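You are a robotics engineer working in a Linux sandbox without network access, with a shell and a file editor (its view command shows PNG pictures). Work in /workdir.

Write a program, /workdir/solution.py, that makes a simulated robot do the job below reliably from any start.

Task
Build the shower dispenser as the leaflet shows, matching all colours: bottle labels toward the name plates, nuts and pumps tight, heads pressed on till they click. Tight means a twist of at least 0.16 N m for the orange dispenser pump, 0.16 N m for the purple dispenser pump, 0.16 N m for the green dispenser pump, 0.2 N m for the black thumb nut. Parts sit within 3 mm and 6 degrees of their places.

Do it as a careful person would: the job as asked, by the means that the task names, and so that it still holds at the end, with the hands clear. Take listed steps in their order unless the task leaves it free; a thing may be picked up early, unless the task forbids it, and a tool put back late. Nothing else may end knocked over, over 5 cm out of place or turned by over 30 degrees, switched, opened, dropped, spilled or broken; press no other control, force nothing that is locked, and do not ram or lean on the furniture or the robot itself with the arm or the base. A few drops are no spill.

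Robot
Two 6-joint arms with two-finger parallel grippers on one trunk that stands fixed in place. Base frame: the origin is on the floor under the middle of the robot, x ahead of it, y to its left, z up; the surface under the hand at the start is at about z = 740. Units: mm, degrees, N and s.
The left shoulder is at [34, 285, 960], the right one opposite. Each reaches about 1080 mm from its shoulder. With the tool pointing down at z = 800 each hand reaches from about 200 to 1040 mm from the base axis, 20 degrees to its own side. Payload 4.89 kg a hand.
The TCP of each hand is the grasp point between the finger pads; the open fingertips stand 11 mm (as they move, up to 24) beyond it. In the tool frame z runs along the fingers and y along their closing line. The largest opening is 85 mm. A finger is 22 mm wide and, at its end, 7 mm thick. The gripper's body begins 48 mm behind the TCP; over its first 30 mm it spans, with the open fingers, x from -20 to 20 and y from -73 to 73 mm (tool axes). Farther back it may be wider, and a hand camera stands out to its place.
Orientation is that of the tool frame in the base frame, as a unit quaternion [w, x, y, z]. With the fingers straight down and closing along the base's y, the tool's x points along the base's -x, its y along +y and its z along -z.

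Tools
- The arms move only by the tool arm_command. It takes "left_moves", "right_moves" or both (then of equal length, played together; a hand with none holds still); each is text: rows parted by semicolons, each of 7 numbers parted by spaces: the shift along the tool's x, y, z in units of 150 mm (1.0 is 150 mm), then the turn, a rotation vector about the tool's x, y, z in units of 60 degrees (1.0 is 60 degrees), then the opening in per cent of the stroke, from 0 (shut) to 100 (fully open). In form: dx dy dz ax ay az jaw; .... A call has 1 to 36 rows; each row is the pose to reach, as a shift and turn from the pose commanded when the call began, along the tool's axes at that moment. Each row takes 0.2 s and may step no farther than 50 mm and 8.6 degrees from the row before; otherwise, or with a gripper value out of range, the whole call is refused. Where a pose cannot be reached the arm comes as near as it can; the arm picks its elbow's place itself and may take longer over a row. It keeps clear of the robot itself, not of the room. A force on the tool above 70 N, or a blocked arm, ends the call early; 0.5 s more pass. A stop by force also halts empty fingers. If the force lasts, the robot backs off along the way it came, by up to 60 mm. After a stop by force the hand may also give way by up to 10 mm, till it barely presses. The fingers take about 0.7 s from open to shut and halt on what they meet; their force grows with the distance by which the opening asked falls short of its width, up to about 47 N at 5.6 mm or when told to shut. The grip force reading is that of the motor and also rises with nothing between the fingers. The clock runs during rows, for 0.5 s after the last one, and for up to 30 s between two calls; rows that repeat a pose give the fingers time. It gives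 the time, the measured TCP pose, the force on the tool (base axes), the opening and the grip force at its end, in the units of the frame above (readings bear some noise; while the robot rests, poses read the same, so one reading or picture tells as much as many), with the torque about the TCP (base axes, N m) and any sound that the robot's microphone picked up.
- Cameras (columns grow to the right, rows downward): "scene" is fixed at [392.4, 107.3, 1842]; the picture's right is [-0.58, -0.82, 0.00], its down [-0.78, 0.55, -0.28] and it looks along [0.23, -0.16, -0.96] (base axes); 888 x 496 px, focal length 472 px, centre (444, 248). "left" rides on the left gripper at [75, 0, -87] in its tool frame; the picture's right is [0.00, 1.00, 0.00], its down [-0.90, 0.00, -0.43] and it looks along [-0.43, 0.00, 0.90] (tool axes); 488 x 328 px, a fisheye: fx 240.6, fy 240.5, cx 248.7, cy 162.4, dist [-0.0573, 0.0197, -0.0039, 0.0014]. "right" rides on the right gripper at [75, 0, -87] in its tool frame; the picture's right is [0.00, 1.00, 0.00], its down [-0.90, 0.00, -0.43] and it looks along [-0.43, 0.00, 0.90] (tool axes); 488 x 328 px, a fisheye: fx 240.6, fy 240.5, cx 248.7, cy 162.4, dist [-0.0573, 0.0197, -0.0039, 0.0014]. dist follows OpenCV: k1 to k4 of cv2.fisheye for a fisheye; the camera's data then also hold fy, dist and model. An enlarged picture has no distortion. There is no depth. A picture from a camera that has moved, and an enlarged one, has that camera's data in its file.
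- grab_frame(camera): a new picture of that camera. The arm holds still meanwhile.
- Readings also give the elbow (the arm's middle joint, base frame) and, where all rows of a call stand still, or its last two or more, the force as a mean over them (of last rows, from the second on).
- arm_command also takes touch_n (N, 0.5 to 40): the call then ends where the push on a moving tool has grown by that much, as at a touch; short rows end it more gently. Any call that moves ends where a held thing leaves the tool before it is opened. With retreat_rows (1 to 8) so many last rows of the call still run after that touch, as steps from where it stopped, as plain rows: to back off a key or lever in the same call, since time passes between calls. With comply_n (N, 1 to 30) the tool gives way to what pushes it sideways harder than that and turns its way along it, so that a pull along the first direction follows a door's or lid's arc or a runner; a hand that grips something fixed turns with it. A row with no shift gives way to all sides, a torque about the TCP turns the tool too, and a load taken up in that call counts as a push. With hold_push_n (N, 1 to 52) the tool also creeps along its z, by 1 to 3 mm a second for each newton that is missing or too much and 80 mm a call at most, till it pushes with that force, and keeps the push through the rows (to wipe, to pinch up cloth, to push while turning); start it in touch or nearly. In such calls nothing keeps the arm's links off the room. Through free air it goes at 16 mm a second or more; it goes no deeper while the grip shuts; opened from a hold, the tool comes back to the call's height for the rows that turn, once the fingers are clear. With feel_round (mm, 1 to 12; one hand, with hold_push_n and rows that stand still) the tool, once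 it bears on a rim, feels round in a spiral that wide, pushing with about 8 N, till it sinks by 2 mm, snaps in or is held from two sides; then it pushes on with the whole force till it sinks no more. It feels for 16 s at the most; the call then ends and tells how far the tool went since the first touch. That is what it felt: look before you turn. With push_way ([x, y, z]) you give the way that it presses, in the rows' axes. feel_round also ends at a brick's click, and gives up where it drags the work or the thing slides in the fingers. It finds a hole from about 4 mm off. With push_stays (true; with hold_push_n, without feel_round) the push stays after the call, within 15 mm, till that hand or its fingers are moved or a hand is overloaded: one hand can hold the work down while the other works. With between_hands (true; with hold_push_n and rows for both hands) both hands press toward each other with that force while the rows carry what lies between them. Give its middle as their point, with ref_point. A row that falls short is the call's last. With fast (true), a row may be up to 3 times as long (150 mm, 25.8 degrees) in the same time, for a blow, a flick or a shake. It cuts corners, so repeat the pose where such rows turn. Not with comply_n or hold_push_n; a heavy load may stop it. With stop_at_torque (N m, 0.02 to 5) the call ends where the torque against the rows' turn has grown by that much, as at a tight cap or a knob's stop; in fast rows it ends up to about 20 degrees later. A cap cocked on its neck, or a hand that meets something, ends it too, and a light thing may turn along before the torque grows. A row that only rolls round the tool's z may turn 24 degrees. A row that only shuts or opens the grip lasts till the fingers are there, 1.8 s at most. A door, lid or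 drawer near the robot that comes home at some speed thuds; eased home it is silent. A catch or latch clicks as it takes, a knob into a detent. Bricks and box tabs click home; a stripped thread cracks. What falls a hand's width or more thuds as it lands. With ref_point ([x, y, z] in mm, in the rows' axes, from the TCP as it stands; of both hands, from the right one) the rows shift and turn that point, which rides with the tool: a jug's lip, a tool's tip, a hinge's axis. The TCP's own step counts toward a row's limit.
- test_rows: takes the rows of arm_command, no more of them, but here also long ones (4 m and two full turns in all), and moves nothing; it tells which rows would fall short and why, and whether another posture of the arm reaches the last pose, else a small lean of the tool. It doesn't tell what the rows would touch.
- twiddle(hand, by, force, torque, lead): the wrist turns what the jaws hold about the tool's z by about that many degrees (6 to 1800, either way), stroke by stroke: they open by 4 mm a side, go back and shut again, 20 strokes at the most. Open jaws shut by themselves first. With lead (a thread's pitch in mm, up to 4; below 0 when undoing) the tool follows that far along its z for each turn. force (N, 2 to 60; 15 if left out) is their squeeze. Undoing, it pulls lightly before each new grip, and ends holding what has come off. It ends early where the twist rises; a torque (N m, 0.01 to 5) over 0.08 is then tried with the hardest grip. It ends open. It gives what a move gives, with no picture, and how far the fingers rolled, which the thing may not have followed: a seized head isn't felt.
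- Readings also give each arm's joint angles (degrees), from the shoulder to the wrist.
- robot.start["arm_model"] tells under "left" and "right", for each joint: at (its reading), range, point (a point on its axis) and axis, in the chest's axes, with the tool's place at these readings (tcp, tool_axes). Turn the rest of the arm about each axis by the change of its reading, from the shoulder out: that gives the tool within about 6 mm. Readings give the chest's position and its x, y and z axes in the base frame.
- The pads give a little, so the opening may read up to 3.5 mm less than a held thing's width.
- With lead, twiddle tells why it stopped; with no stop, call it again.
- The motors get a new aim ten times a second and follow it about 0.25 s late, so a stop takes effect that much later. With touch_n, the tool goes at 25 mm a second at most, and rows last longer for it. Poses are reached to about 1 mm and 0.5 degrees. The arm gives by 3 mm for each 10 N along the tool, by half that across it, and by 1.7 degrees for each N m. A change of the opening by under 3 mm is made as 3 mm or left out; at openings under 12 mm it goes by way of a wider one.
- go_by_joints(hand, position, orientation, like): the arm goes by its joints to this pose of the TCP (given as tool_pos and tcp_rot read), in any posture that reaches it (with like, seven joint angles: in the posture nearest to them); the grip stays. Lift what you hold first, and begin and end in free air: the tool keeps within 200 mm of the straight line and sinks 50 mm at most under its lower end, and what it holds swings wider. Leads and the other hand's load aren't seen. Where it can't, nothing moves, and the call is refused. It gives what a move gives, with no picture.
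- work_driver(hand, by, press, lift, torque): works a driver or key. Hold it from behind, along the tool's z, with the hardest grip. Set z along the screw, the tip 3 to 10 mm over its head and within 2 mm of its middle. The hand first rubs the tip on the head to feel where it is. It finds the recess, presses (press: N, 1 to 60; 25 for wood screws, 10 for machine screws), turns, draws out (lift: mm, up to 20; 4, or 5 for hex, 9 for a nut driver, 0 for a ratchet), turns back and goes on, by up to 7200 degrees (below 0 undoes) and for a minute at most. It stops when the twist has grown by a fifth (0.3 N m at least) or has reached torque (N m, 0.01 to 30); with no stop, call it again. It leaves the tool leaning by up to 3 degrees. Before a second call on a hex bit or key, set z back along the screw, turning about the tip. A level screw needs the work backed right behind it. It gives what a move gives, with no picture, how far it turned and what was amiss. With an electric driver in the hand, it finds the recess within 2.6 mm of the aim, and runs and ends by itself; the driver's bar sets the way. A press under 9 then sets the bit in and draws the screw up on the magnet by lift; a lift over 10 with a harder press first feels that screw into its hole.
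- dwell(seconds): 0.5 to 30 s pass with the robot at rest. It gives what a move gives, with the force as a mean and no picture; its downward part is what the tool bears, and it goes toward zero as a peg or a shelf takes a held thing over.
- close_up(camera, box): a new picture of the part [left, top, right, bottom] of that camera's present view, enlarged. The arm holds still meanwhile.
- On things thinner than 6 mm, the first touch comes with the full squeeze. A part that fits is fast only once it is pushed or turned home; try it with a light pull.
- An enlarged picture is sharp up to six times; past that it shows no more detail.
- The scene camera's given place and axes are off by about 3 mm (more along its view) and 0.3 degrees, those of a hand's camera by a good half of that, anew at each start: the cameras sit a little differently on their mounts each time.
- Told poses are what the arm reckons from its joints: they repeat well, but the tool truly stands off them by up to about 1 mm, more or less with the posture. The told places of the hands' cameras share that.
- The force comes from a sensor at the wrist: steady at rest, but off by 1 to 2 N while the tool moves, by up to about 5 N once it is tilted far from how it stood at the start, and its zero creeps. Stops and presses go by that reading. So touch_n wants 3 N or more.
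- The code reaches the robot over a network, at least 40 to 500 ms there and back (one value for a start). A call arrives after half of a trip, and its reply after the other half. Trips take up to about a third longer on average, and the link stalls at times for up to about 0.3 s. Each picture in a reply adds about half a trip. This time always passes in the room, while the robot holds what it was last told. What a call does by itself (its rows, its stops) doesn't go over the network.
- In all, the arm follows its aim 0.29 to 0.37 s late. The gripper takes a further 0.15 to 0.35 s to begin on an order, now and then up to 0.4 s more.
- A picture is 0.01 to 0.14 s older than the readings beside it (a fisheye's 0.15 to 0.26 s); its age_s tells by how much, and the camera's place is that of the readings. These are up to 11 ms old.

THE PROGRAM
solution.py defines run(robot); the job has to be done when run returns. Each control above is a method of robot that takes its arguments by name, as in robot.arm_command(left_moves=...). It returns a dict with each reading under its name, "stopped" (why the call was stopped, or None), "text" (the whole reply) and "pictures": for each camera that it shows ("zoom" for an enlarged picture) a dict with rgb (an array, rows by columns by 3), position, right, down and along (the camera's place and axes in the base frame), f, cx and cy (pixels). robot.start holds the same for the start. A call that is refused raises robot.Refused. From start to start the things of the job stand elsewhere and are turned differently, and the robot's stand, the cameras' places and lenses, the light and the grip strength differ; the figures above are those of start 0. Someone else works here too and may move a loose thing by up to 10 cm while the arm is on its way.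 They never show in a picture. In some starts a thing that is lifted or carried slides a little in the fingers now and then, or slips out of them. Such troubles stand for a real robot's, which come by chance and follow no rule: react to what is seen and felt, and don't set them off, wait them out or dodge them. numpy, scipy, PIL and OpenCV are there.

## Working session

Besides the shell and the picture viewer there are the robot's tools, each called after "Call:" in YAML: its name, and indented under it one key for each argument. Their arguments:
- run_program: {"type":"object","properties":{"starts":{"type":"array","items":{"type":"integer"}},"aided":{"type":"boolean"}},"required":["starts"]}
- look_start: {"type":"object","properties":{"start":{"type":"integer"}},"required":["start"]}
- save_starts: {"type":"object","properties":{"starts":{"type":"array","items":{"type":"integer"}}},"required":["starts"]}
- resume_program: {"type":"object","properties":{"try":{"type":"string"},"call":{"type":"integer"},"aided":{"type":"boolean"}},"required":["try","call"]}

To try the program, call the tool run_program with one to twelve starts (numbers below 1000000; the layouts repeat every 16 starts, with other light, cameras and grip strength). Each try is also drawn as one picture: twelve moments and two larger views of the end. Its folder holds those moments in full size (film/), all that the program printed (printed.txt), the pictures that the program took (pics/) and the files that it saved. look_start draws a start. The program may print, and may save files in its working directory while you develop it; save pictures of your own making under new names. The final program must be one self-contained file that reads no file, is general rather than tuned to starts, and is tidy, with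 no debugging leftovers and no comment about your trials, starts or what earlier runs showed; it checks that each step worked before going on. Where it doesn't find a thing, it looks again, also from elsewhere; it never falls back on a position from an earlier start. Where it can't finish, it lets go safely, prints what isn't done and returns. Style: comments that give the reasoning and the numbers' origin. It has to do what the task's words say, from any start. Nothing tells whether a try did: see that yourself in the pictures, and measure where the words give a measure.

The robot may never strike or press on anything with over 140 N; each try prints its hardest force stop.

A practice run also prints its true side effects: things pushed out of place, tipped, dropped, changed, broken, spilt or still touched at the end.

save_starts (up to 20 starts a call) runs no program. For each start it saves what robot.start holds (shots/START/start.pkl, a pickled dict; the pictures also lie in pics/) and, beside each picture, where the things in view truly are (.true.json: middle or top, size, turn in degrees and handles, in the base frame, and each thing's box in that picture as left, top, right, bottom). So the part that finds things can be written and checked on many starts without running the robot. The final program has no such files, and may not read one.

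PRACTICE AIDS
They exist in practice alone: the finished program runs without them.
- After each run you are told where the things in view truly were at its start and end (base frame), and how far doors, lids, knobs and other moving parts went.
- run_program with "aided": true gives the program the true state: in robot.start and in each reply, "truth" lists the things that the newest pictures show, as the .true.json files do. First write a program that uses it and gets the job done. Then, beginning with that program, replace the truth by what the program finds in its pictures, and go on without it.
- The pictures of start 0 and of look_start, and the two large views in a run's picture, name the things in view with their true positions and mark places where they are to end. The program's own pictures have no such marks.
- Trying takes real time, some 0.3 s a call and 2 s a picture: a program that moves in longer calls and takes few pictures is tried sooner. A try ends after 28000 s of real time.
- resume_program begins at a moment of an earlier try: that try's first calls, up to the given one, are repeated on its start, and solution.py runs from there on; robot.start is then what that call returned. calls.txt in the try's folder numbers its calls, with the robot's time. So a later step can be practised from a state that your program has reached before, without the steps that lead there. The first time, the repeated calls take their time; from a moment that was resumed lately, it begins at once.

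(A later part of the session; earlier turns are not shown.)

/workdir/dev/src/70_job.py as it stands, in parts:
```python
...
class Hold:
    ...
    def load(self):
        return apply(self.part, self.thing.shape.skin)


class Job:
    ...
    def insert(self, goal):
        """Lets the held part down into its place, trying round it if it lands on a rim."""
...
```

Call:
run_program:
  starts: [1,4,11]
  aided: true

```text
start 1: the program ran to its end; ended at 3285 s after 1167 calls; force stops 0; side effects: none; picture: runs/010_start1/film.png
truly, at the start (base frame, mm): orange dispenser bottle middle [599.0, 127.0, 809.0], turned 138.0 degrees; purple dispenser bottle middle [506.0, 232.0, 809.0], turned -9.0 degrees; green dispenser bottle middle [553.0, 303.0, 809.0], turned -14.0 degrees; dispenser spacer tube middle [635.0, 270.0, 796.0], turned -90.0 degrees; dispenser spacer tube middle [635.0, 190.0, 796.0], turned -90.0 degrees; dispenser lock bar middle [540.0, -40.0, 765.0], turned -90.0 degrees; orange dispenser pump middle [745.0, -320.0, 809.0], turned -90.0 degrees; orange pump head middle [694.0, -377.0, 758.0], turned 25.0 degrees; purple dispenser pump middle [745.0, -386.0, 809.0], turned -90.0 degrees; purple pump head middle [478.0, -313.0, 758.0], turned -79.0 degrees; green dispenser pump middle [745.0, -254.0, 809.0], turned -90.0 degrees; green pump head middle [744.0, -462.0, 749.0], turned 26.0 degrees; black thumb nut middle [689.0, 310.0, 756.0], turned -21.0 degrees; black thumb nut middle [575.0, -355.0, 756.0], turned 167.0 degrees; dispenser bracket middle [680.0, -40.0, 809.0], turned -90.0 degrees; dispenser parts board middle [635.0, -40.0, 782.0], turned -90.0 degrees
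truly, at the end (base frame, mm): orange dispenser bottle middle [680.0, 18.0, 814.0], turned -90.0 degrees; purple dispenser bottle middle [681.0, -40.0, 814.0], turned -90.0 degrees; green dispenser bottle middle [680.0, -97.0, 814.0], turned -90.0 degrees; dispenser spacer tube middle [680.0, -144.0, 801.0], turned -152.0 degrees; dispenser spacer tube middle [681.0, 65.0, 801.0], turned -144.0 degrees; dispenser lock bar middle [680.0, -41.0, 853.0], turned -90.0 degrees; orange dispenser pump middle [745.0, -320.0, 809.0], turned -90.0 degrees; orange pump head middle [694.0, -377.0, 758.0], turned 25.0 degrees; purple dispenser pump middle [745.0, -386.0, 809.0], turned -90.0 degrees; purple pump head middle [478.0, -313.0, 758.0], turned -79.0 degrees; green dispenser pump middle [745.0, -254.0, 809.0], turned -90.0 degrees; green pump head middle [744.0, -462.0, 749.0], turned 26.0 degrees; black thumb nut middle [680.0, 64.0, 864.0], turned -50.0 degrees; black thumb nut middle [652.0, -354.0, 756.0], turned 163.0 degrees
right nut: it is no longer there
right nut: it is not to be found
right nut: it is not to be found
right nut: it is not to be found
right nut: it is not to be found
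right nut: it is not to be found
right nut: it is not to be found
right nut: it is not to be found
right nut: it is not to be found
right nut: it is not to be found
right nut: it is not to be found
right nut: it is not to be found
clock 3284.8 calls 1167

start 4: the program ran to its end; ended at 565 s after 241 calls; force stops 0; side effects: none; picture: runs/010_start4/film.png
truly, at the start (base frame, mm): orange dispenser bottle middle [658.0, 107.0, 809.0], turned -95.0 degrees; purple dispenser bottle middle [640.0, 324.0, 809.0], turned -34.0 degrees; green dispenser bottle middle [798.0, 290.0, 809.0], turned -138.0 degrees; dispenser spacer tube middle [685.0, 270.0, 796.0], turned -90.0 degrees; dispenser spacer tube middle [685.0, 190.0, 796.0], turned -90.0 degrees; dispenser lock bar middle [590.0, -40.0, 765.0], turned -90.0 degrees; orange dispenser pump middle [795.0, -320.0, 809.0], turned -90.0 degrees; orange pump head middle [621.0, -289.0, 758.0], turned -75.0 degrees; purple dispenser pump middle [795.0, -386.0, 809.0], turned -90.0 degrees; purple pump head middle [728.0, -268.0, 758.0], turned 0.0 degrees; green dispenser pump middle [795.0, -254.0, 809.0], turned -90.0 degrees; green pump head middle [739.0, -480.0, 749.0], turned -54.0 degrees; black thumb nut middle [507.0, 71.0, 747.0], turned 69.0 degrees; black thumb nut middle [564.0, -352.0, 756.0], turned -101.0 degrees; dispenser bracket middle [730.0, -40.0, 809.0], turned -90.0 degrees; dispenser parts board middle [685.0, -40.0, 782.0], turned -90.0 degrees
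truly, at the end (base frame, mm): orange dispenser bottle middle [729.0, 19.0, 814.0], turned -91.0 degrees; purple dispenser bottle middle [729.0, -39.0, 814.0], turned -90.0 degrees; green dispenser bottle middle [730.0, -98.0, 814.0], turned -90.0 degrees; dispenser spacer tube middle [729.0, -144.0, 801.0], turned -148.0 degrees; dispenser spacer tube middle [730.0, 65.0, 801.0], turned -156.0 degrees; dispenser lock bar middle [590.0, -40.0, 765.0], turned -90.0 degrees; orange dispenser pump middle [795.0, -320.0, 809.0], turned -90.0 degrees; orange pump head middle [621.0, -289.0, 758.0], turned -75.0 degrees; purple dispenser pump middle [795.0, -386.0, 809.0], turned -90.0 degrees; purple pump head middle [728.0, -268.0, 758.0], turned 0.0 degrees; green dispenser pump middle [795.0, -254.0, 809.0], turned -90.0 degrees; green pump head middle [739.0, -480.0, 749.0], turned -54.0 degrees; black thumb nut middle [507.0, 71.0, 747.0], turned 69.0 degrees; black thumb nut middle [564.0, -352.0, 756.0], turned -100.0 degrees; dispenser bracket middle [730.0, -39.0, 809.0], turned -90.0 degrees; dispenser parts board middle [685.0, -40.0, 782.0], turned -90.0 degrees
right spacer: the left arm cannot go that way
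right spacer: no way for the left arm
right spacer: no way for the left arm
right spacer: no way for the left arm
right spacer: no way for the left arm
right spacer: no way for the left arm
right spacer: no way for the left arm
right spacer: no way for the left arm
right spacer: no way for the left arm
right spacer: no way for the left arm
right spacer: no way for the left arm
right spacer: no way for the left arm
Traceback (most recent call last):
  File "solution.py", line 1254, in park
    self.travel(arm, self.parking(arm), alone=False)
    ~~~~~~~~~~~^^^^^^^^^^^^^^^^^^^^^^^^^^^^^^^^^^^^^
  File "solution.py", line 1269, in travel
    raise Trouble(f"no way for the {arm.side} arm")
<run_path>.Trouble: no way for the left arm

clock 564.4 calls 241

start 11: the program ran to its end; ended at 3925 s after 1253 calls; force stops 0; side effects: none; picture: runs/010_start11/film.png
truly, at the start (base frame, mm): orange dispenser bottle middle [685.0, 213.0, 809.0], turned 106.0 degrees; purple dispenser bottle middle [693.0, 297.0, 809.0], turned -165.0 degrees; green dispenser bottle middle [548.0, 346.0, 809.0], turned 139.0 degrees; dispenser spacer tube middle [635.0, 320.0, 796.0], turned -90.0 degrees; dispenser spacer tube middle [635.0, 240.0, 796.0], turned -90.0 degrees; dispenser lock bar middle [540.0, 10.0, 765.0], turned -90.0 degrees; orange dispenser pump middle [745.0, -270.0, 809.0], turned -90.0 degrees; orange pump head middle [558.0, -326.0, 758.0], turned -159.0 degrees; purple dispenser pump middle [745.0, -336.0, 809.0], turned -90.0 degrees; purple pump head middle [488.0, -209.0, 758.0], turned 84.0 degrees; green dispenser pump middle [745.0, -204.0, 809.0], turned -90.0 degrees; green pump head middle [717.0, -422.0, 749.0], turned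 146.0 degrees; black thumb nut middle [586.0, 269.0, 756.0], turned 33.0 degrees; black thumb nut middle [618.0, -354.0, 756.0], turned -93.0 degrees; dispenser bracket middle [680.0, 10.0, 809.0], turned -90.0 degrees; dispenser parts board middle [635.0, 10.0, 782.0], turned -90.0 degrees
truly, at the end (base frame, mm): orange dispenser bottle middle [680.0, 69.0, 814.0], turned -89.0 degrees; purple dispenser bottle middle [680.0, 11.0, 814.0], turned -89.0 degrees; green dispenser bottle middle [680.0, -47.0, 814.0], turned -89.0 degrees; dispenser spacer tube middle [679.0, -93.0, 801.0], turned -147.0 degrees; dispenser spacer tube middle [680.0, 114.0, 801.0], turned -145.0 degrees; dispenser lock bar middle [680.0, 9.0, 853.0], turned -90.0 degrees; orange dispenser pump middle [680.0, 69.0, 846.0], turned -59.0 degrees; orange pump head middle [673.0, 69.0, 897.0], turned -90.0 degrees; purple dispenser pump middle [680.0, 11.0, 846.0], turned -60.0 degrees; purple pump head middle [674.0, 11.0, 901.0], turned -89.0 degrees; green dispenser pump middle [680.0, -47.0, 846.0], turned -65.0 degrees; green pump head middle [673.0, -47.0, 897.0], turned -90.0 degrees; black thumb nut middle [680.0, 114.0, 864.0], turned 3.0 degrees; black thumb nut middle [680.0, -94.0, 864.0], turned -95.0 degrees
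snap True
orange head: the right arm did not arrive
snap False
purple head: the right arm did not arrive
snap True
green head: the right arm did not arrive
orange head: it is not to be found
purple head: it is not to be found
green head: it is not to be found
orange head: it is not to be found
purple head: it is not to be found
green head: it is not to be found
orange head: it is not to be found
purple head: it is not to be found
green head: it is not to be found
orange head: it is not to be found
purple head: it is not to be found
green head: it is not to be found
orange head: it is not to be found
purple head: it is not to be found
green head: it is not to be found
clock 3924.5 calls 1253
```

```bash
cd /workdir; ls runs | tail -4; awk '$1>=70' runs/010_start11/dev.txt | grep -v 'recognise\|survey' | cut -c1-215 | head -150
```

```text
009_start4
010_start1
010_start11
010_start4
  73    186 ===== orange bottle
  77    196 measure left ora-bottle (685.2 212.7 808.7) yaw 16.5 tilt 0.0 | err (0.2 -0.3 -0.3) dyaw 0.5 ttilt 0 sup 0.73
  77    196 plan left w 44 open 60 tip (0.0 0.0 63.0) yaw/lean -73 0 -> 90 0
  81    204 measure_seat (680.1 68.1 753.7) yaw 179.8 vs nominal (0.0 0.0 0.0) sup 0.80
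  87    219 watch w 43.9 vs plan (0.1 0.0 0.2) (0.0 0.0 0.0) sup 0.71 ora-bottle (685.1 212.0 808.7) yaw 15.5 tilt 0.2 | err (0.1 -1.0 -0.3) dyaw -0.5 ttilt 0
  89    227 watch w 43.9 vs plan (-0.0 0.0 -0.1) (-0.0 0.1 -0.0) sup 0.32 ora-bottle (679.3 69.0 958.4) yaw 179.4 tilt 0.4 | err (0.3 1.0 -0.6) dyaw -0.6 ttilt 0
  92    239    . arm_ l [680.5, 68.4, 839.0] F [-0.1, 0.9, 1.3] w 43.9 
  92    239 lower 0.3 F (-0.1 0.9 1.3)
  98    251 verify orange bottle: ora-bottle (680.1 68.1 813.7) yaw 179.8 tilt 0.0 | err (0.1 1.1 -0.3) dyaw -0.2 ttilt 0 -> ora-bottle (680.3 67.9 814.5) yaw -179.9 tilt 0.0 | err (0.3 0.9 0.5) dyaw 0.1 ttilt 0 sup
  98    251 ===== purple bottle
 102    259 measure left pur-bottle (692.8 296.9 808.7) yaw 104.9 tilt 0.0 | err (-0.2 -0.1 -0.3) dyaw -0.1 ttilt 0 sup 0.68
 102    259 plan left w 44 open 60 tip (0.0 0.0 63.0) yaw/lean 15 0 -> 90 0
 106    268 measure_seat (680.0 9.9 753.7) yaw 179.8 vs nominal (0.0 0.0 0.0) sup 0.83
 112    282 watch w 43.9 vs plan (-0.0 0.0 0.6) (0.0 0.0 0.0) sup 0.68 pur-bottle (693.7 296.9 808.7) yaw 104.6 tilt 0.1 | err (0.7 -0.1 -0.3) dyaw -0.4 ttilt 0
 114    287 watch w 43.9 vs plan (-0.8 0.0 1.4) (-0.0 0.3 0.0) sup 0.35 pur-bottle (680.5 11.1 956.8) yaw 179.8 tilt 0.2 | err (0.5 2.1 -1.2) dyaw -0.2 ttilt 0
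 117    299    . arm_ l [680.0, 9.5, 839.3] F [0.5, 1.9, 1.3] w 43.9 
 117    299 lower -0.9 F (0.5 1.9 1.3)
 123    310 verify purple bottle: pur-bottle (680.0 9.9 813.7) yaw 179.8 tilt 0.0 | err (-0.0 0.9 -0.3) dyaw -0.2 ttilt 0 -> pur-bottle (679.4 9.4 814.7) yaw 179.9 tilt 0.0 | err (-0.6 0.4 0.7) dyaw -0.1 ttilt 0 sup
 123    310 ===== green bottle
 127    317 measure left gre-bottle (548.1 345.6 808.7) yaw 48.1 tilt 0.0 | err (0.1 -0.4 -0.3) dyaw -0.9 ttilt 0 sup 0.70
 127    317 plan left w 44 open 60 tip (0.0 0.0 63.0) yaw/lean -42 0 -> 90 0
 131    327 measure_seat (679.3 -48.3 753.7) yaw 179.8 vs nominal (0.0 0.0 0.0) sup 0.82
 138    345 watch w 43.9 vs plan (0.5 0.0 0.2) (0.0 0.0 0.0) sup 0.66 gre-bottle (548.3 345.9 808.7) yaw 48.7 tilt 0.3 | err (0.3 -0.1 -0.3) dyaw -0.3 ttilt 0
 140    352 watch w 43.9 vs plan (0.6 -0.0 1.1) (-0.0 0.6 -0.0) sup 0.34 gre-bottle (678.9 -48.5 957.2) yaw 179.8 tilt 0.5 | err (-0.1 1.5 -0.8) dyaw -0.2 ttilt 0
 143    364    . arm_ l [679.2, -48.6, 838.9] F [0.7, 0.9, 1.6] w 43.9 
 143    364 lower -0.9 F (0.7 0.9 1.6)
 149    375 verify green bottle: gre-bottle (679.3 -48.3 813.7) yaw 179.8 tilt 0.0 | err (0.3 0.7 -0.3) dyaw -0.2 ttilt 0 -> gre-bottle (679.3 -48.6 814.4) yaw 179.3 tilt 0.0 | err (0.3 0.4 0.4) dyaw -0.7 ttilt 0 su
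 149    375 ===== left spacer
 153    382 measure left -spacer (635.1 240.3 796.2) yaw -8.1 tilt 0.0 | err (0.1 0.3 0.2) ttilt 0 sup 0.73
 153    382 plan left w 15 open 31 tip (0.0 0.0 69.0) yaw/lean -23 0 -> -75 0 cpu 4.2
 157    394 measure_seat (680.1 114.1 753.7) yaw -0.2 vs nominal (0.3 0.4 0.0) sup 0.75
 163    405 watch w 13.9 vs plan (0.0 0.0 0.1) (0.0 0.0 0.0) sup 0.74 -spacer (635.5 240.4 796.2) yaw -4.7 tilt 0.2 | err (0.5 0.4 0.2) ttilt 0
 165    410 watch w 13.9 vs plan (0.9 0.0 -0.3) (-0.0 0.6 -0.0) sup 0.50 -spacer (679.2 114.1 945.8) yaw -60.2 tilt 0.4 | err (0.2 0.1 -0.2) ttilt 0
 168    422    . arm_ l [680.4, 114.0, 847.3] F [0.1, 0.5, 1.3] w 13.9 
 168    422 lower 0.5 F (0.1 0.5 1.3)
 174    433 verify left spacer: -spacer (680.1 114.1 801.2) yaw -0.2 tilt 0.0 | err (0.1 1.1 0.2) ttilt 0 -> -spacer (680.6 113.1 801.6) yaw 25.3 tilt 0.0 | err (0.6 0.1 0.6) ttilt 0 sup 0.50
 174    433 ===== right spacer
 178    441 measure left -spacer (635.0 319.6 796.2) yaw 1.6 tilt 0.0 | err (0.0 -0.4 0.2) ttilt 0 sup 0.69
 178    441 plan left w 15 open 31 tip (0.0 0.0 69.0) yaw/lean -13 0 -> -75 0 cpu 4.0
 182    455 measure_seat (680.0 -94.5 753.7) yaw -0.2 vs nominal (0.9 -0.3 0.0) sup 0.73
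 188    468 watch w 14.9 vs plan (-0.5 0.0 0.4) (0.0 0.0 0.0) sup 0.77 -spacer (635.6 320.0 796.2) yaw 3.5 tilt 0.3 | err (0.6 0.0 0.2) ttilt 0
 190    473 watch w 14.9 vs plan (-0.2 0.0 0.2) (-0.0 -0.0 0.0) sup 0.51 -spacer (680.0 -93.8 966.6) yaw -60.0 tilt 0.1 | err (0.0 -0.8 -0.4) ttilt 0
 193    486    . arm_ l [680.1, -95.0, 847.6] F [-0.6, 0.8, 1.5] w 14.4 
 193    486 lower 0.3 F (-0.6 0.8 1.5)
 199    497 verify right spacer: -spacer (680.0 -94.5 801.2) yaw -0.2 tilt 0.0 | err (1.0 -0.5 0.2) ttilt 0 -> -spacer (679.7 -94.2 801.9) yaw 9.6 tilt 0.0 | err (0.7 -0.2 0.9) ttilt 0 sup 0.51
 199    497 ===== lock bar
 204    512 measure right -bar (539.9 9.7 764.7) yaw 0.1 tilt 0.0 | err (-0.1 -0.3 -0.3) dyaw 0.1 ttilt 0 sup 0.85
 204    512 plan left w 40 open 56 tip (0.0 0.0 1.0) yaw/lean -90 0 -> -90 0
 209    526 measure_seat (679.5 9.3 848.7) yaw -0.2 vs nominal (0.0 0.0 0.0) sup 0.78
 216    544 watch w 40.1 vs plan (0.6 0.0 0.5) (0.0 0.0 0.0) sup 0.87 -bar (540.3 9.8 764.7) yaw -0.5 tilt 0.3 | err (0.3 -0.2 -0.3) dyaw -0.5 ttilt 0
 218    548 watch w 40.1 vs plan (0.8 0.0 0.2) (0.0 -0.1 0.0) sup 0.47 -bar (678.9 10.2 902.5) yaw -0.2 tilt 0.4 | err (-0.1 0.2 -0.5) dyaw -0.2 ttilt 0
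 221    556    . arm_ l [679.8, 8.3, 872.5] F [0.0, 0.2, 1.1] w 40.1 
 221    556 lower 0.0 F (0.0 0.2 1.1)
 227    568 verify lock bar: -bar (679.5 9.3 852.7) yaw -0.2 tilt 0.0 | err (-0.5 0.3 -0.3) dyaw -0.2 ttilt 0 -> -bar (680.0 9.2 853.4) yaw -0.3 tilt 0.0 | err (-0.0 0.2 0.4) dyaw -0.3 ttilt 0 sup 0.47
 227    568 ===== left nut
 231    577 measure left bla-nut (586.4 269.0 755.7) yaw -70.4 tilt 0.0 | err (0.4 0.0 -0.3) ttilt 0 sup 0.68 cpu 2.2
 231    577 plan left w 26 open 42 tip (0.0 0.0 3.0) yaw/lean -25 0 -> -45 0
 235    588 measure_seat (680.2 113.9 856.7) yaw -0.2 vs nominal (0.4 0.6 0.0) sup 0.67
 241    599 watch w 25.2 vs plan (0.0 0.0 0.3) (0.0 0.0 0.0) sup 0.60 bla-nut (586.9 268.7 755.7) yaw -68.7 tilt 0.3 | err (0.9 -0.3 -0.3) ttilt 0
 243    603 watch w 25.2 vs plan (0.4 0.0 0.7) (0.0 -0.2 -0.0) sup 0.39 bla-nut (679.0 112.9 905.3) yaw -90.6 tilt 0.6 | err (1.0 -0.1 -0.7) ttilt 1
 246    611    . arm_ l [680.4, 113.8, 891.3] F [-0.2, 0.3, 0.8] w 25.2 
 246    611 lower -0.1 F (-0.2 0.3 0.8)
 247    679    . twid l [680.0, 114.5, 889.0] F [0.0, 0.5, 0.7] w 37.9 fingers rolled: 1020.0|strokes: 7
 248    745    . twid l [679.6, 114.5, 886.7] F [-0.1, 0.0, 0.6] w 36.0 fingers rolled: 900.0|strokes: 6
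 249    783    . twid l [679.7, 114.6, 886.7] F [-0.1, 0.5, 1.0] w 36.7 fingers rolled: 256.0|strokes: 4|stopped: the twist at the wrist rose to the torque asked for
 255    792 verify left nut: bla-nut (680.2 113.9 863.7) yaw -0.2 tilt 0.0 | err (0.2 -1.1 -0.3) ttilt 0 -> bla-nut (679.7 114.6 864.5) yaw 7.8 tilt 0.0 | err (-0.3 -0.4 0.5) ttilt 0 sup 0.39
 255    792 ===== right nut
 298    916 measure right bla-nut (618.2 -354.4 755.7) yaw 81.8 tilt 0.0 | err (0.2 -0.4 -0.3) ttilt 0 sup 0.69 cpu 2.3
 298    916 plan right w 26 open 42 tip (0.0 0.0 3.0) yaw/lean -8 0 -> -0 0
 302    928 measure_seat (680.0 -94.0 856.7) yaw -0.2 vs nominal (0.8 0.7 0.0) sup 0.65
 308    941 watch w 25.7 vs plan (-0.1 0.0 -0.4) (0.0 0.0 0.0) sup 0.60 bla-nut (618.4 -353.5 755.7) yaw 80.1 tilt 0.3 | err (0.4 -0.5 -0.3) ttilt 0
 310    946 watch w 25.7 vs plan (-0.1 0.0 -0.2) (-0.0 0.1 -0.0) sup 0.41 bla-nut (679.2 -94.0 905.5) yaw 89.7 tilt 0.1 | err (0.2 -0.0 -0.5) ttilt 0
 313    954    . arm_ r [679.9, -93.7, 890.7] F [0.0, 0.3, 1.6] w 25.7 
 313    954 lower 0.3 F (0.0 0.3 1.6)
 314   1021    . twid r [679.7, -94.0, 887.6] F [0.2, -0.3, 0.1] w 38.4 fingers rolled: 1030.0|strokes: 7
 315   1087    . twid r [679.2, -94.7, 884.6] F [0.1, -0.2, 0.4] w 37.9 fingers rolled: 900.0|strokes: 6
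 316   1124    . twid r [679.8, -94.0, 884.2] F [0.1, -0.3, 0.2] w 37.9 fingers rolled: 256.0|strokes: 4|stopped: the twist at the wrist rose to the torque asked for
 322   1134 verify right nut: bla-nut (680.0 -94.0 863.7) yaw -0.2 tilt 0.0 | err (-0.0 0.0 -0.3) ttilt 0 -> bla-nut (680.0 -94.2 863.4) yaw -0.6 tilt 0.0 | err (0.0 -0.2 -0.6) ttilt 0 sup 0.41
 322   1134 ===== orange pump
 326   1142 measure right ora-pump (745.3 -270.3 808.7) yaw 8.4 tilt 0.0 | err (0.3 -0.3 -0.3) ttilt 0 sup 0.68
 326   1142 plan right w 33 open 49 tip (0.0 0.0 3.5) yaw/lean 23 0 -> 45 0 cpu 3.5
 330   1154 measure_seat (680.1 67.6 861.7) yaw -0.2 vs nominal (0.4 0.3 0.0) sup 0.79
 336   1167 watch w 32.9 vs plan (0.0 0.0 0.3) (0.0 0.0 0.0) sup 0.62 ora-pump (745.2 -270.1 808.7) yaw 3.5 tilt 0.2 | err (0.2 -0.1 -0.3) ttilt 0
 338   1172 watch w 32.9 vs plan (0.2 -0.0 0.6) (-0.0 0.2 -0.0) sup 0.41 ora-pump (678.7 67.2 948.9) yaw 29.9 tilt 0.1 | err (-0.3 0.2 -1.1) ttilt 0
 341   1183    . arm_ r [679.9, 68.0, 894.9] F [0.2, -0.4, 1.1] w 32.9 
 341   1183 lower -0.3 F (0.2 -0.4 1.1)
 342   1246    . twid r [680.1, 67.6, 890.3] F [0.2, -0.5, 0.2] w 48.5 fingers rolled: 716.0|strokes: 7|stopped: the twist at the wrist rose to the torque asked for
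 348   1257 verify orange pump: ora-pump (680.1 67.6 845.7) yaw -0.2 tilt 0.0 | err (0.1 -0.4 -0.3) ttilt 0 -> ora-pump (680.1 68.2 845.5) yaw 2.9 tilt 0.0 | err (0.1 0.2 -0.5) ttilt 0 sup 0.41
 348   1257 ===== purple pump
 352   1265 measure right pur-pump (745.3 -336.1 808.7) yaw 0.4 tilt 0.0 | err (0.3 -0.1 -0.3) ttilt 0 sup 0.70
 352   1265 plan right w 33 open 49 tip (0.0 0.0 3.5) yaw/lean 0 0 -> 30 0 cpu 3.3
 356   1277 measure_seat (679.3 9.6 861.7) yaw -0.2 vs nominal (-0.2 0.3 0.0) sup 0.80
 362   1290 watch w 32.9 vs plan (0.5 0.0 0.0) (0.0 0.0 0.0) sup 0.67 pur-pump (745.2 -336.0 808.7) yaw 4.4 tilt 0.2 | err (0.2 0.0 -0.3) ttilt 0
 364   1295 watch w 32.9 vs plan (0.3 -0.0 0.6) (-0.0 0.7 0.0) sup 0.38 pur-pump (679.7 9.8 948.2) yaw 29.5 tilt 0.5 | err (-0.3 -0.2 -0.8) ttilt 0
 367   1305    . arm_ r [679.4, 10.3, 894.7] F [0.1, -0.7, 0.9] w 32.9 
 367   1305 lower -0.5 F (0.1 -0.7 0.9)
 368   1369    . twid r [678.6, 10.0, 890.6] F [-0.1, -0.5, -0.2] w 48.7 fingers rolled: 706.0|strokes: 7|stopped: the twist at the wrist rose to the torque asked for
 374   1380 verify purple pump: pur-pump (679.3 9.6 845.7) yaw -0.2 tilt 0.0 | err (-0.7 -0.4 -0.3) ttilt 0 -> pur-pump (679.8 10.0 845.6) yaw -5.8 tilt 0.0 | err (-0.2 -0.0 -0.4) ttilt 0 sup 0.38
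 374   1380 ===== green pump
 378   1388 measure right gre-pump (745.3 -204.4 808.7) yaw -0.8 tilt 0.0 | err (0.3 -0.4 -0.3) ttilt 0 sup 0.70
 378   1388 plan right w 33 open 49 tip (0.0 0.0 3.5) yaw/lean 14 0 -> 45 0 cpu 4.7
 382   1400 measure_seat (679.0 -48.2 861.7) yaw -0.2 vs nominal (-0.3 0.5 0.0) sup 0.81
 388   1412 watch w 32.9 vs plan (-0.1 0.0 0.6) (0.0 0.0 0.0) sup 0.64 gre-pump (745.0 -204.1 808.7) yaw 6.6 tilt 0.2 | err (-0.0 -0.1 -0.3) ttilt 0
 390   1417 watch w 32.9 vs plan (0.1 0.0 1.0) (-0.0 0.4 0.0) sup 0.38 gre-pump (678.3 -48.5 948.9) yaw 29.8 tilt 0.5 | err (-0.7 -0.5 -0.1) ttilt 1
 393   1427    . arm_ r [678.7, -48.4, 895.3] F [0.3, -0.1, 0.7] w 32.9 
 393   1427 lower -0.3 F (0.3 -0.1 0.7)
 394   1481    . twid r [679.2, -48.2, 891.2] F [-0.1, -0.4, -0.2] w 48.5 fingers rolled: 668.0|strokes: 6|stopped: the twist at the wrist rose to the torque asked for
 400   1492 verify green pump: gre-pump (679.0 -48.2 845.7) yaw -0.2 tilt 0.0 | err (-1.0 -0.2 -0.3) ttilt 0 -> gre-pump (679.5 -48.2 845.6) yaw -3.4 tilt 0.0 | err (-0.5 -0.2 -0.4) ttilt 0 sup 0.38
 400   1492 ===== orange head
 404   1500 measure right ora-head (558.7 -326.6 758.2) yaw 111.3 tilt 0.0 | err (0.7 -0.6 0.2) dyaw 0.3 ttilt 0 sup 0.72
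 404   1500 plan right w 21 open 37 tip (0.0 0.0 3.5) yaw/lean -69 0 -> -0 0
 408   1511 measure_seat (679.9 67.6 886.7) yaw 179.8 vs nominal (0.2 0.3 0.0) sup 0.69
 414   1523 watch w 20.9 vs plan (0.1 0.0 -0.0) (0.0 0.0 0.0) sup 0.68 ora-head (558.3 -326.7 758.1) yaw 110.9 tilt 0.4 | err (0.3 -0.7 -0.9) dyaw -0.1 ttilt 0
 416   1528 watch w 20.9 vs plan (0.1 0.0 0.6) (0.0 0.3 0.0) sup 0.39 ora-head (673.1 67.7 958.3) yaw 179.7 tilt 0.4 | err (0.1 -0.3 -0.7) dyaw -0.3 ttilt 0
 419   1537    . arm_ r [680.0, 68.0, 921.2] F [0.2, -0.6, 0.3] w 20.9 
 419   1537 lower 0.2 F (0.2 -0.6 0.3)
 422   1545    . arm_ r [680.8, 68.3, 911.4] F [-3.4, -2.5, 29.1] w 20.9 heard: snap
 424   1549   ! let_go the right arm did not arrive
 424   1549 ===== purple head
 428   1557 measure right pur-head (488.4 -209.1 758.2) yaw -6.5 tilt 0.0 | err (0.4 -0.1 0.2) dyaw 0.5 ttilt 0 sup 0.67
 428   1557 plan right w 21 open 37 tip (0.0 0.0 3.5) yaw/lean -6 0 -> 180 0
 432   1567 measure_seat (680.1 10.1 886.7) yaw 179.8 vs nominal (0.6 0.8 0.0) sup 0.67
 438   1579 watch w 20.9 vs plan (-0.3 0.0 0.7) (0.0 0.0 0.0) sup 0.63 pur-head (488.3 -209.4 758.1) yaw -6.9 tilt 0.2 | err (0.3 -0.4 -0.9) dyaw -0.9 ttilt 0
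 441   1589 watch w 20.9 vs plan (0.1 0.0 0.9) (0.0 -0.0 0.0) sup 0.24 pur-head (673.6 10.0 958.7) yaw 179.9 tilt 0.1 | err (-0.4 -0.0 -0.3) dyaw -1.1 ttilt 0
 444   1598    . arm_ r [680.4, 10.0, 922.7] F [0.2, -0.5, 1.1] w 20.9 
 444   1598 lower 1.4 F (0.2 -0.5 1.1)
 449   1609   ! let_go the right arm did not arrive
 449   1609 ===== green head
 453   1618 measure right gre-head (716.9 -422.1 749.2) yaw 56.4 tilt 0.0 | err (-0.1 -0.1 0.2) dyaw 0.4 ttilt 0 sup 0.66
 453   1618 plan right w 21 open 37 tip (0.0 0.0 3.5) yaw/lean -124 0 -> -0 0
 457   1629 measure_seat (679.6 -47.5 886.7) yaw 179.8 vs nominal (0.3 1.2 0.0) sup 0.65
 464   1647 watch w 20.9 vs plan (0.3 0.0 -0.4) (0.0 0.0 0.0) sup 0.67 gre-head (717.0 -422.2 749.1) yaw 56.5 tilt 0.1 | err (0.0 -0.2 -0.9) dyaw 0.5 ttilt 0
 466   1654 watch w 20.9 vs plan (-0.0 -0.0 -0.2) (-0.0 -0.8 -0.0) sup 0.42 gre-head (672.1 -47.2 958.1) yaw 179.8 tilt 1.0 | err (0.1 -0.2 -0.9) dyaw -0.2 ttilt 1
 469   1662    . arm_ r [680.0, -47.2, 921.4] F [0.6, -0.3, 0.7] w 20.9 
 469   1662 lower 1.2 F (0.6 -0.3 0.7)
 471   1667    . arm_ r [680.8, -47.4, 913.6] F [-1.9, -3.1, 25.4] w 20.9 heard: snap
 473   1671   ! let_go the right arm did not arrive
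 473   1671 ===== orange head
 524   1816 ===== purple head
 576   1966 ===== green head
 628   2116 ===== orange head
 680   2266 ===== purple head
 732   2416 ===== green head
 784   2567 ===== orange head
 836   2717 ===== purple head
 888   2867 ===== green head
 940   3017 ===== orange head
 992   3168 ===== purple head
1044   3318 ===== green head
1096   3469 ===== orange head
```

```bash
cd /workdir; awk '$1>=27 && $1<=73 || $1>=255 && $1<=298' runs/010_start11/dev.txt | cut -c1-200; echo; grep -n -A32 'right nut' runs/010_start1/dev.txt | head -42 | cut -c1-200; echo; grep -A14 '= right spacer' runs/010_start4/dev.txt | head -18| cut -c1-200
cat > dev/rep.py <<'EOF'
import sys,pickle,glob,numpy as np,cv2
sys.path.insert(0,'/workdir')
def replies(d):
    out={}; f=open(f'/workdir/runs/{d}/replies.pkl','rb')
    while True:
        try: n,name,k,r=pickle.load(f)
        except EOFError: return out
        out[n]=(name,k,r)
def withpics(d,n,r):
    r=dict(r); r['pictures']={c:dict(p,rgb=cv2.imread(f'/workdir/runs/{d}/pics/{n:03d}_{c}.png')[...,::-1].copy()) if 'rgb' not in p else p for c,p in r.get('pictures',{}).items()}; return r
if __name__=='__main__':
    R=replies(sys.argv[1])
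    for n in range(int(sys.argv[2]),int(sys.argv[3])+1):
        name,k,r=R[n]
        if isinstance(r,str): print(n,name,'REFUSED',r); continue
        h=k.get('hand') or k.get('camera') or ('left' if 'left_moves' in k else 'right')
        rows=k.get(h+'_moves','').split(';'); o={a:b for a,b in k.items() if 'moves' not in a}
        print(n,name[:5],h[0],len(rows),['%.1f'%(float(x)*s) for x,s in zip(rows[-1].split(),(150,150,150,60,60,60,.85))],o,'->',r.get('clock'),r.get(h+'_tool_pos'),r.get(h+'_ft_force'),r.get(h+'_gripper_width'),r['stopped'] or '')
EOF
python3 dev/rep.py 010_start11 417 424;  python3 dev/rep.py 010_start11 442 450
```

```text
  39    104 recognise gre-bottle (548.1 346.1 809.5) yaw 47.9 tilt 0.1 | err (0.1 0.1 0.5) dyaw -1.1 ttilt 0 sup 0.72
  43    113 recognise ora-bottle (685.2 213.2 809.4) yaw 16.0 tilt 0.1 | err (0.2 0.2 0.4) dyaw -0.0 ttilt 0 sup 0.71
  47    121 recognise pur-bottle (693.0 297.3 809.7) yaw 14.8 tilt 0.1 | err (-0.0 0.3 0.7) dyaw -90.2 ttilt 0 sup 0.73
  52    134 recognise pur-head (488.4 -209.1 758.1) yaw -6.4 tilt 0.3 | err (0.4 -0.1 0.1) dyaw -0.4 ttilt 0 sup 0.65
  56    143 recognise ora-head (558.7 -326.7 757.8) yaw 111.1 tilt 0.5 | err (0.7 -0.7 -0.2) dyaw 0.1 ttilt 0 sup 0.72
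  60    152 recognise gre-head (717.2 -422.2 749.1) yaw 56.4 tilt 0.7 | err (0.2 -0.2 0.1) dyaw 0.4 ttilt 0 sup 0.68
  64    161 recognise no bla-nut at (618.5 -356.1 753.7) sup 0.55
  69    176 recognise bla-nut (586.2 269.1 756.9) yaw -141.3 tilt 0.2 | err (0.2 0.1 0.9) ttilt 0 sup 0.65
  73    186 recognise no bla-nut at (473.0 67.5 753.7) sup 0.00
  73    186 survey loose 13 missing ['bla-nut'] cpu 11.7
  73    186 ===== orange bottle
 255    792 verify left nut: bla-nut (680.2 113.9 863.7) yaw -0.2 tilt 0.0 | err (0.2 -1.1 -0.3) ttilt 0 -> bla-nut (679.7 114.6 864.5) yaw 7.8 tilt 0.0 | err (-0.3 -0.4 0.5) ttilt 0 sup 0.39
 255    792 ===== right nut
 270    831 recognise no bla-nut at (617.4 -355.7 753.7) sup 0.66
 275    847 recognise no bla-nut at (473.4 43.6 753.7) sup 0.77
 294    906 recognise bla-nut (618.1 -354.5 755.7) yaw 106.5 tilt 0.3 | err (0.1 -0.5 -0.3) ttilt 0 sup 0.70
 294    906 survey loose 7 missing [] cpu 9.8
 298    916 recognise bla-nut (618.2 -354.4 755.3) yaw 80.9 tilt 0.5 | err (0.2 -0.4 -0.7) ttilt 0 sup 0.69 cpu 2.1
 298    916 measure right bla-nut (618.2 -354.4 755.7) yaw 81.8 tilt 0.0 | err (0.2 -0.4 -0.3) ttilt 0 sup 0.69 cpu 2.3
 298    916 plan right w 26 open 42 tip (0.0 0.0 3.0) yaw/lean -8 0 -> -0 0

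82: 252    751 ===== right nut
83- 257    764 recognise bla-nut (574.8 -355.4 755.2) yaw 134.7 tilt 0.7 | err (-0.2 -0.4 -0.8) ttilt 0 sup 0.64
84- 257    764 measure right bla-nut (574.8 -355.3 755.5) yaw 134.5 tilt 0.0 | err (-0.2 -0.3 -0.5) ttilt 0 sup 0.64 cpu 2.1
85- 257    764 plan right w 26 open 42 tip (0.0 0.0 3.0) yaw/lean -16 0 -> -0 0
86- 261    773 measure_seat (680.0 -144.0 856.5) yaw -0.1 vs nominal (0.1 0.5 0.0) sup 0.65
87- 263    777   ! pick it is no longer there
88: 263    777 ===== right nut
89- 277    810 recognise no bla-nut at (652.3 -354.6 753.5) sup 0.63
90- 281    820 recognise no bla-nut at (747.2 -430.4 753.5) sup 0.44
91- 287    835 recognise no bla-nut at (707.1 -380.5 753.5) sup 0.36 cpu 2.0
92- 298    868 recognise no bla-nut at (476.5 -18.7 793.5) sup 0.60
93- 305    886 recognise no bla-nut at (476.7 -43.4 793.5) sup 0.66
94- 329    954 recognise no bla-nut at (653.1 -355.1 753.5) sup 0.63
95- 338    982 survey loose 6 missing ['bla-nut'] cpu 17.6
96: 338    982 ===== right nut
97- 353   1020 recognise no bla-nut at (652.9 -355.2 753.5) sup 0.63
98- 357   1029 recognise no bla-nut at (745.3 -430.4 753.5) sup 0.44
99- 361   1040 recognise no bla-nut at (482.1 -48.8 793.5) sup 0.55
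100- 365   1052 recognise no bla-nut at (720.7 -384.0 753.5) sup 0.22
101- 371   1066 recognise no bla-nut at (706.9 -383.0 753.5) sup 0.31
102- 382   1099 recognise no bla-nut at (476.6 -19.4 793.5) sup 0.64
103- 389   1118 recognise no bla-nut at (476.6 -40.6 793.5) sup 0.46
104- 413   1187 recognise no bla-nut at (653.8 -354.7 753.5) sup 0.63
105- 422   1214 survey loose 6 missing ['bla-nut'] cpu 23.2
106: 422   1214 ===== right nut
107- 437   1252 recognise no bla-nut at (652.3 -354.6 753.5) sup 0.63
108- 442   1267 recognise no bla-nut at (473.9 -36.4 753.5) sup 0.58
109- 447   1283 recognise no bla-nut at (720.8 -384.2 753.5) sup 0.29 cpu 2.1
110- 453   1297 recognise no bla-nut at (707.0 -382.6 753.5) sup 0.30 cpu 2.2
111- 464   1331 recognise no bla-nut at (476.4 -18.6 793.5) sup 0.66
112- 471   1350 recognise no bla-nut at (476.5 -41.6 793.5) sup 0.72
113- 495   1418 recognise no bla-nut at (653.2 -354.7 753.5) sup 0.63
114- 504   1446 survey loose 6 missing ['bla-nut'] cpu 22.5
115: 504   1446 ===== right nut
116- 519   1483 recognise no bla-nut at (651.7 -354.6 753.5) sup 0.64
117- 523   1494 recognise no bla-nut at (749.3 -430.5 753.5) sup 0.51
118- 527   1504 recognise no bla-nut at (482.0 -52.9 793.5) sup 0.35 cpu 2.0
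119- 532   1520 recognise no bla-nut at (482.0 -14.3 793.5) sup 0.67
120- 537   1535 recognise no bla-nut at (730.1 -388.0 753.5) sup 0.31
121- 543   1547 recognise no bla-nut at (707.0 -381.2 753.5) sup 0.36
122- 554   1581 recognise no bla-nut at (476.3 -23.1 793.5) sup 0.65
123- 560   1594 recognise no bla-nut at (477.6 -26.3 793.5) sup 0.64

 175    446 ===== right spacer
 179    453 measure left -spacer (684.5 270.3 796.0) yaw -5.7 tilt 0.0 | err (-0.5 0.3 0.0) ttilt 0 sup 0.68
 179    453 plan left w 15 open 31 tip (3.9 -0.0 69.5) yaw/lean -6 15 -> -90 15 cpu 5.8
 183    469 measure_seat (729.6 -143.5 753.5) yaw -0.0 vs nominal (0.5 -0.2 0.0) sup 0.76
 189    482 watch w 14.8 vs plan (0.7 0.0 -0.5) (0.0 0.0 0.0) sup 0.76 -spacer (684.4 270.5 796.0) yaw -7.4 tilt 0.3 | err (-0.6 0.5 0.0) ttilt 0
 191    489 watch w 14.8 vs plan (-0.4 -0.0 5.4) (0.0 3.0 0.0) sup 0.48 -spacer (728.4 -149.4 958.1) yaw -90.2 tilt 3.2 | err (0.4 -4.4 -5.9) ttilt 1
 193    494    . arm_ l [729.4, -134.2, 962.0] F [1.1, -1.3, 2.2] w 14.8 
 193    494 lower 110.5 F (1.1 -1.3 2.2)
 195    496 watch w 14.8 vs plan (-1.1 -0.0 6.4) (0.0 3.2 0.0) sup 0.41 -spacer (729.2 -144.6 914.8) yaw -90.3 tilt 0.3 | err (0.2 -5.6 -6.2) ttilt 3
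 197    500    . arm_ l [731.4, -133.0, 961.8] F [0.8, -0.8, 1.7] w 14.8 
 197    500 lower 109.7 F (0.8 -0.8 1.7)
 199    502 watch w 14.8 vs plan (-0.3 -0.0 5.8) (0.0 3.2 0.0) sup 0.41 -spacer (731.3 -143.1 914.9) yaw -89.7 tilt 0.2 | err (0.3 -5.1 -6.1) ttilt 3
 201    506    . arm_ l [730.2, -132.1, 961.8] F [1.1, -0.5, 1.4] w 14.8 
 201    506 lower 110.0 F (1.1 -0.5 1.4)
 203    508 watch w 14.8 vs plan (-0.1 -0.0 5.0) (0.0 3.4 0.0) sup 0.40 -spacer (730.2 -141.2 915.5) yaw -90.3 tilt 0.5 | err (0.2 -4.2 -5.5) ttilt 2
--
 241    564 ===== right spacer
 241    564   ! survey no way for the left arm
417 arm_c r 3 ['0.5', '0.1', '0.0', '0.3', '-0.3', '-0.2', '0.0'] {} -> 1531.0 [680.3, 67.4, 976.9] [0.2, -0.8, -0.5] 20.9 
418 arm_c r 4 ['0.7', '0.4', '45.9', '-0.2', '0.1', '-0.2', '0.0'] {'touch_n': 5.0} -> 1534.2 [679.7, 67.8, 930.8] [0.3, -0.5, 0.1] 20.9 
419 arm_c r 12 ['-0.1', '-0.2', '13.8', '-0.2', '0.1', '-0.2', '0.0'] {'touch_n': 5.0} -> 1537.3 [680.0, 68.0, 921.2] [0.2, -0.6, 0.3] 20.9 stopped in row 11 (right hand): the force on the tool changed by as much as was asked; the commanded pose now lies on the row's line, as far along as the tool got
420 arm_c r 7 ['0.0', '0.0', '0.0', '0.0', '0.0', '0.0', '0.0'] {'hold_push_n': 18, 'push_way': [np.float64(0.0059959160571752), np.float64(0.0020119718323943466), np.float64(0.9999800002799962)]} -> 1539.7 [680.4, 68.4, 918.8] [-1.9, -2.1, 17.0] 20.9 
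421 arm_c r 7 ['0.0', '0.0', '0.0', '0.0', '0.0', '0.0', '0.0'] {'hold_push_n': 26, 'push_way': [np.float64(0.00999971000840976), np.float64(1.999942001681952e-05), np.float64(0.9999500014499584)]} -> 1542.2 [680.1, 68.3, 917.9] [-1.9, -1.9, 24.8] 20.9 
422 arm_c r 7 ['0.0', '0.0', '0.0', '0.0', '0.0', '0.0', '0.0'] {'hold_push_n': 32, 'push_way': [np.float64(0.01600289580018979), np.float64(-0.001967864217369002), np.float64(0.9998700089693809)]} -> 1544.6 [680.8, 68.3, 911.4] [-3.4, -2.5, 29.1] 20.9 
423 arm_c r 2 ['0.0', '0.0', '0.0', '0.0', '0.0', '0.0', '30.0'] {} -> 1547.3 [681.2, 68.3, 911.7] [-0.1, -0.4, 0.4] 30.0 
424 arm_c r 3 ['-0.0', '0.0', '-30.5', '0.0', '0.0', '0.0', '30.0'] {} -> 1548.9 [680.2, 67.8, 926.3] [0.2, -0.4, -0.3] 30.0 
442 arm_c r 3 ['-0.7', '-0.2', '0.0', '-0.1', '0.0', '0.1', '0.0'] {} -> 1591.6 [679.7, 9.7, 977.7] [0.4, -0.5, -0.1] 20.9 
443 arm_c r 4 ['0.3', '-0.3', '46.4', '-0.1', '0.0', '0.1', '0.0'] {'touch_n': 5.0} -> 1594.9 [679.9, 9.8, 931.0] [0.1, -0.4, 0.0] 20.9 
444 arm_c r 12 ['0.1', '-0.2', '13.7', '-0.1', '0.0', '0.1', '0.0'] {'touch_n': 5.0} -> 1597.8 [680.4, 10.0, 922.7] [0.2, -0.5, 1.1] 20.9 stopped in row 10 (right hand): the force on the tool changed by as much as was asked; the commanded pose now lies on the row's line, as far along as the tool got
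445 arm_c r 7 ['0.0', '0.0', '0.0', '0.0', '0.0', '0.0', '0.0'] {'hold_push_n': 18, 'push_way': [np.float64(1.999996000008001e-06), np.float64(0.0019999960000080005), np.float64(0.9999980000040002)]} -> 1600.2 [680.5, 10.2, 922.5] [-1.3, -1.2, 17.3] 20.9 
446 arm_c r 7 ['0.0', '0.0', '0.0', '0.0', '0.0', '0.0', '0.0'] {'hold_push_n': 26, 'push_way': [np.float64(-0.0039959640363236735), np.float64(0.004003963964324322), np.float64(0.9999840001439988)]} -> 1602.7 [681.0, 10.4, 919.2] [-3.1, -1.8, 25.2] 20.9 
447 arm_c r 7 ['0.0', '0.0', '0.0', '0.0', '0.0', '0.0', '0.0'] {'hold_push_n': 32, 'push_way': [np.float64(-0.0059959160571752), np.float64(0.0020119718323943466), np.float64(0.9999800002799962)]} -> 1605.1 [681.1, 10.6, 916.3] [-2.4, -2.0, 30.0] 20.9 
448 arm_c r 2 ['0.0', '0.0', '0.0', '0.0', '0.0', '0.0', '30.0'] {} -> 1607.8 [681.3, 10.6, 916.5] [0.1, -0.5, 0.5] 30.0 
449 arm_c r 3 ['0.0', '0.0', '-30.5', '0.0', '0.0', '0.0', '30.0'] {} -> 1609.4 [680.1, 10.7, 931.2] [0.1, 0.0, -0.1] 30.0 
450 arm_c r 17 ['95.1', '316.5', '25.2', '0.1', '-0.0', '44.8', '85.0'] {} -> 1614.0 [774.0, -306.3, 907.3] [0.3, 0.1, 0.2] 85.2 
```

```bash
cd /workdir; python3 dev/rep.py 010_start11 342 345; python3 dev/rep.py 010_start11 470 474; python3 -c "
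import sys; sys.path.insert(0,'dev')
from rep import *
R=replies('010_start11')
print(R[424][1]); print(R[423][1]); print(R[344][1]); print('\n'.join(l for l in R[424][2]['text'].split('\n') if not l.startswith('left')))
"; grep -n 'hold_push' dev/e*.py | head
```

```text
342 twidd r 1 [] {'hand': 'right', 'by': 1800, 'force': 15, 'torque': 0.23, 'lead': 3.0} -> 1246.3 [680.1, 67.6, 890.3] [0.2, -0.5, 0.2] 48.5 the twist at the wrist rose to the torque asked for
343 arm_c r 2 ['0.0', '0.0', '0.0', '0.0', '0.0', '0.0', '42.0'] {} -> 1247.9 [680.1, 67.6, 890.3] [0.2, -0.5, 0.0] 42.5 
344 arm_c r 4 ['0.0', '0.0', '-45.5', '0.0', '0.0', '0.0', '42.0'] {} -> 1249.8 [680.2, 67.5, 936.2] [0.2, -0.4, -0.5] 42.5 
345 arm_c r 10 ['-31.2', '140.1', '-126.4', '-0.5', '0.5', '-3.2', '85.0'] {} -> 1252.9 [608.3, 193.1, 1061.0] [0.4, -0.8, 0.0] 84.7 
470 arm_c r 7 ['0.0', '0.0', '0.0', '0.0', '0.0', '0.0', '0.0'] {'hold_push_n': 18, 'push_way': [np.float64(-0.018002451789146133), np.float64(-0.001963831110524495), np.float64(0.9998360141027871)]} -> 1664.9 [681.0, -47.2, 918.3] [-2.2, -3.6, 17.0] 20.9 
471 arm_c r 7 ['0.0', '0.0', '0.0', '0.0', '0.0', '0.0', '0.0'] {'hold_push_n': 26, 'push_way': [np.float64(-0.008005791849411917), np.float64(-0.001975948625335742), np.float64(0.9999660008839772)]} -> 1667.3 [680.8, -47.4, 913.6] [-1.9, -3.1, 25.4] 20.9 
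472 arm_c r 2 ['0.0', '0.0', '0.0', '0.0', '0.0', '0.0', '30.0'] {} -> 1669.6 [680.7, -47.2, 912.5] [0.1, -0.3, 0.2] 30.0 
473 arm_c r 3 ['0.0', '0.0', '-30.5', '0.0', '0.0', '0.0', '30.0'] {} -> 1671.2 [680.6, -47.6, 930.5] [0.3, -0.3, 0.1] 30.0 
474 arm_c r 12 ['56.6', '-93.4', '-157.1', '-0.2', '11.3', '-0.3', '85.0'] {} -> 1674.7 [625.6, -140.6, 1088.7] [0.1, 0.0, -0.5] 85.2 
{'right_moves': '-0.00000 0.00000 -0.20333 0.00000 0.00000 -0.00000 35.29412;-0.00000 0.00000 -0.20333 0.00000 0.00000 0.00000 35.29412;-0.00000 0.00000 -0.20333 0.00000 0.00000 0.00000 35.29412'}
{'right_moves': '0.00000 0.00000 0.00000 0.00000 0.00000 0.00000 35.29412;0.00000 0.00000 0.00000 0.00000 0.00000 0.00000 35.29412'}
{'right_moves': '0.00000 0.00000 -0.15167 0.00000 -0.00000 0.00000 49.41176;0.00000 0.00000 -0.30333 0.00000 -0.00000 0.00000 49.41176;0.00000 0.00000 -0.30333 0.00000 0.00000 0.00000 49.41176;0.00000 0.00000 -0.30333 0.00000 0.00000 0.00000 49.41176'}
clock: 1548.9
right_tool_pos: [680.2, 67.8, 926.3]
right_tcp_rot: [0.004, -0.002, 1.0, -0.001]
right_ft_force: [0.2, -0.4, -0.3]
right_mean force: [0.05, -0.37, -0.36]
right_ft_torque: [0.04, 0.01, 0.02]
right_gripper_width: 30.0
right_finger_force: 0.0
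right_joint angles: [28.5, 44.2, 0.0, 60.1, 104.6, 90.3, 28.4]
right_elbow: [317.0, -272.0, 1263.9]
right joints allow a turn about the tool's z of: [140.0, -200.0]
chest position: [0.0, -0.1, 959.9]
chest axes: [[1.0, 0.0, 0.0], [0.0, 1.0, 0.0], [0.0, 0.0, 1.0]]
dev/e4.py:28:        r=b.go(h,hold=6,hold_push_n=f); tr(b,h,'green pump head')
```

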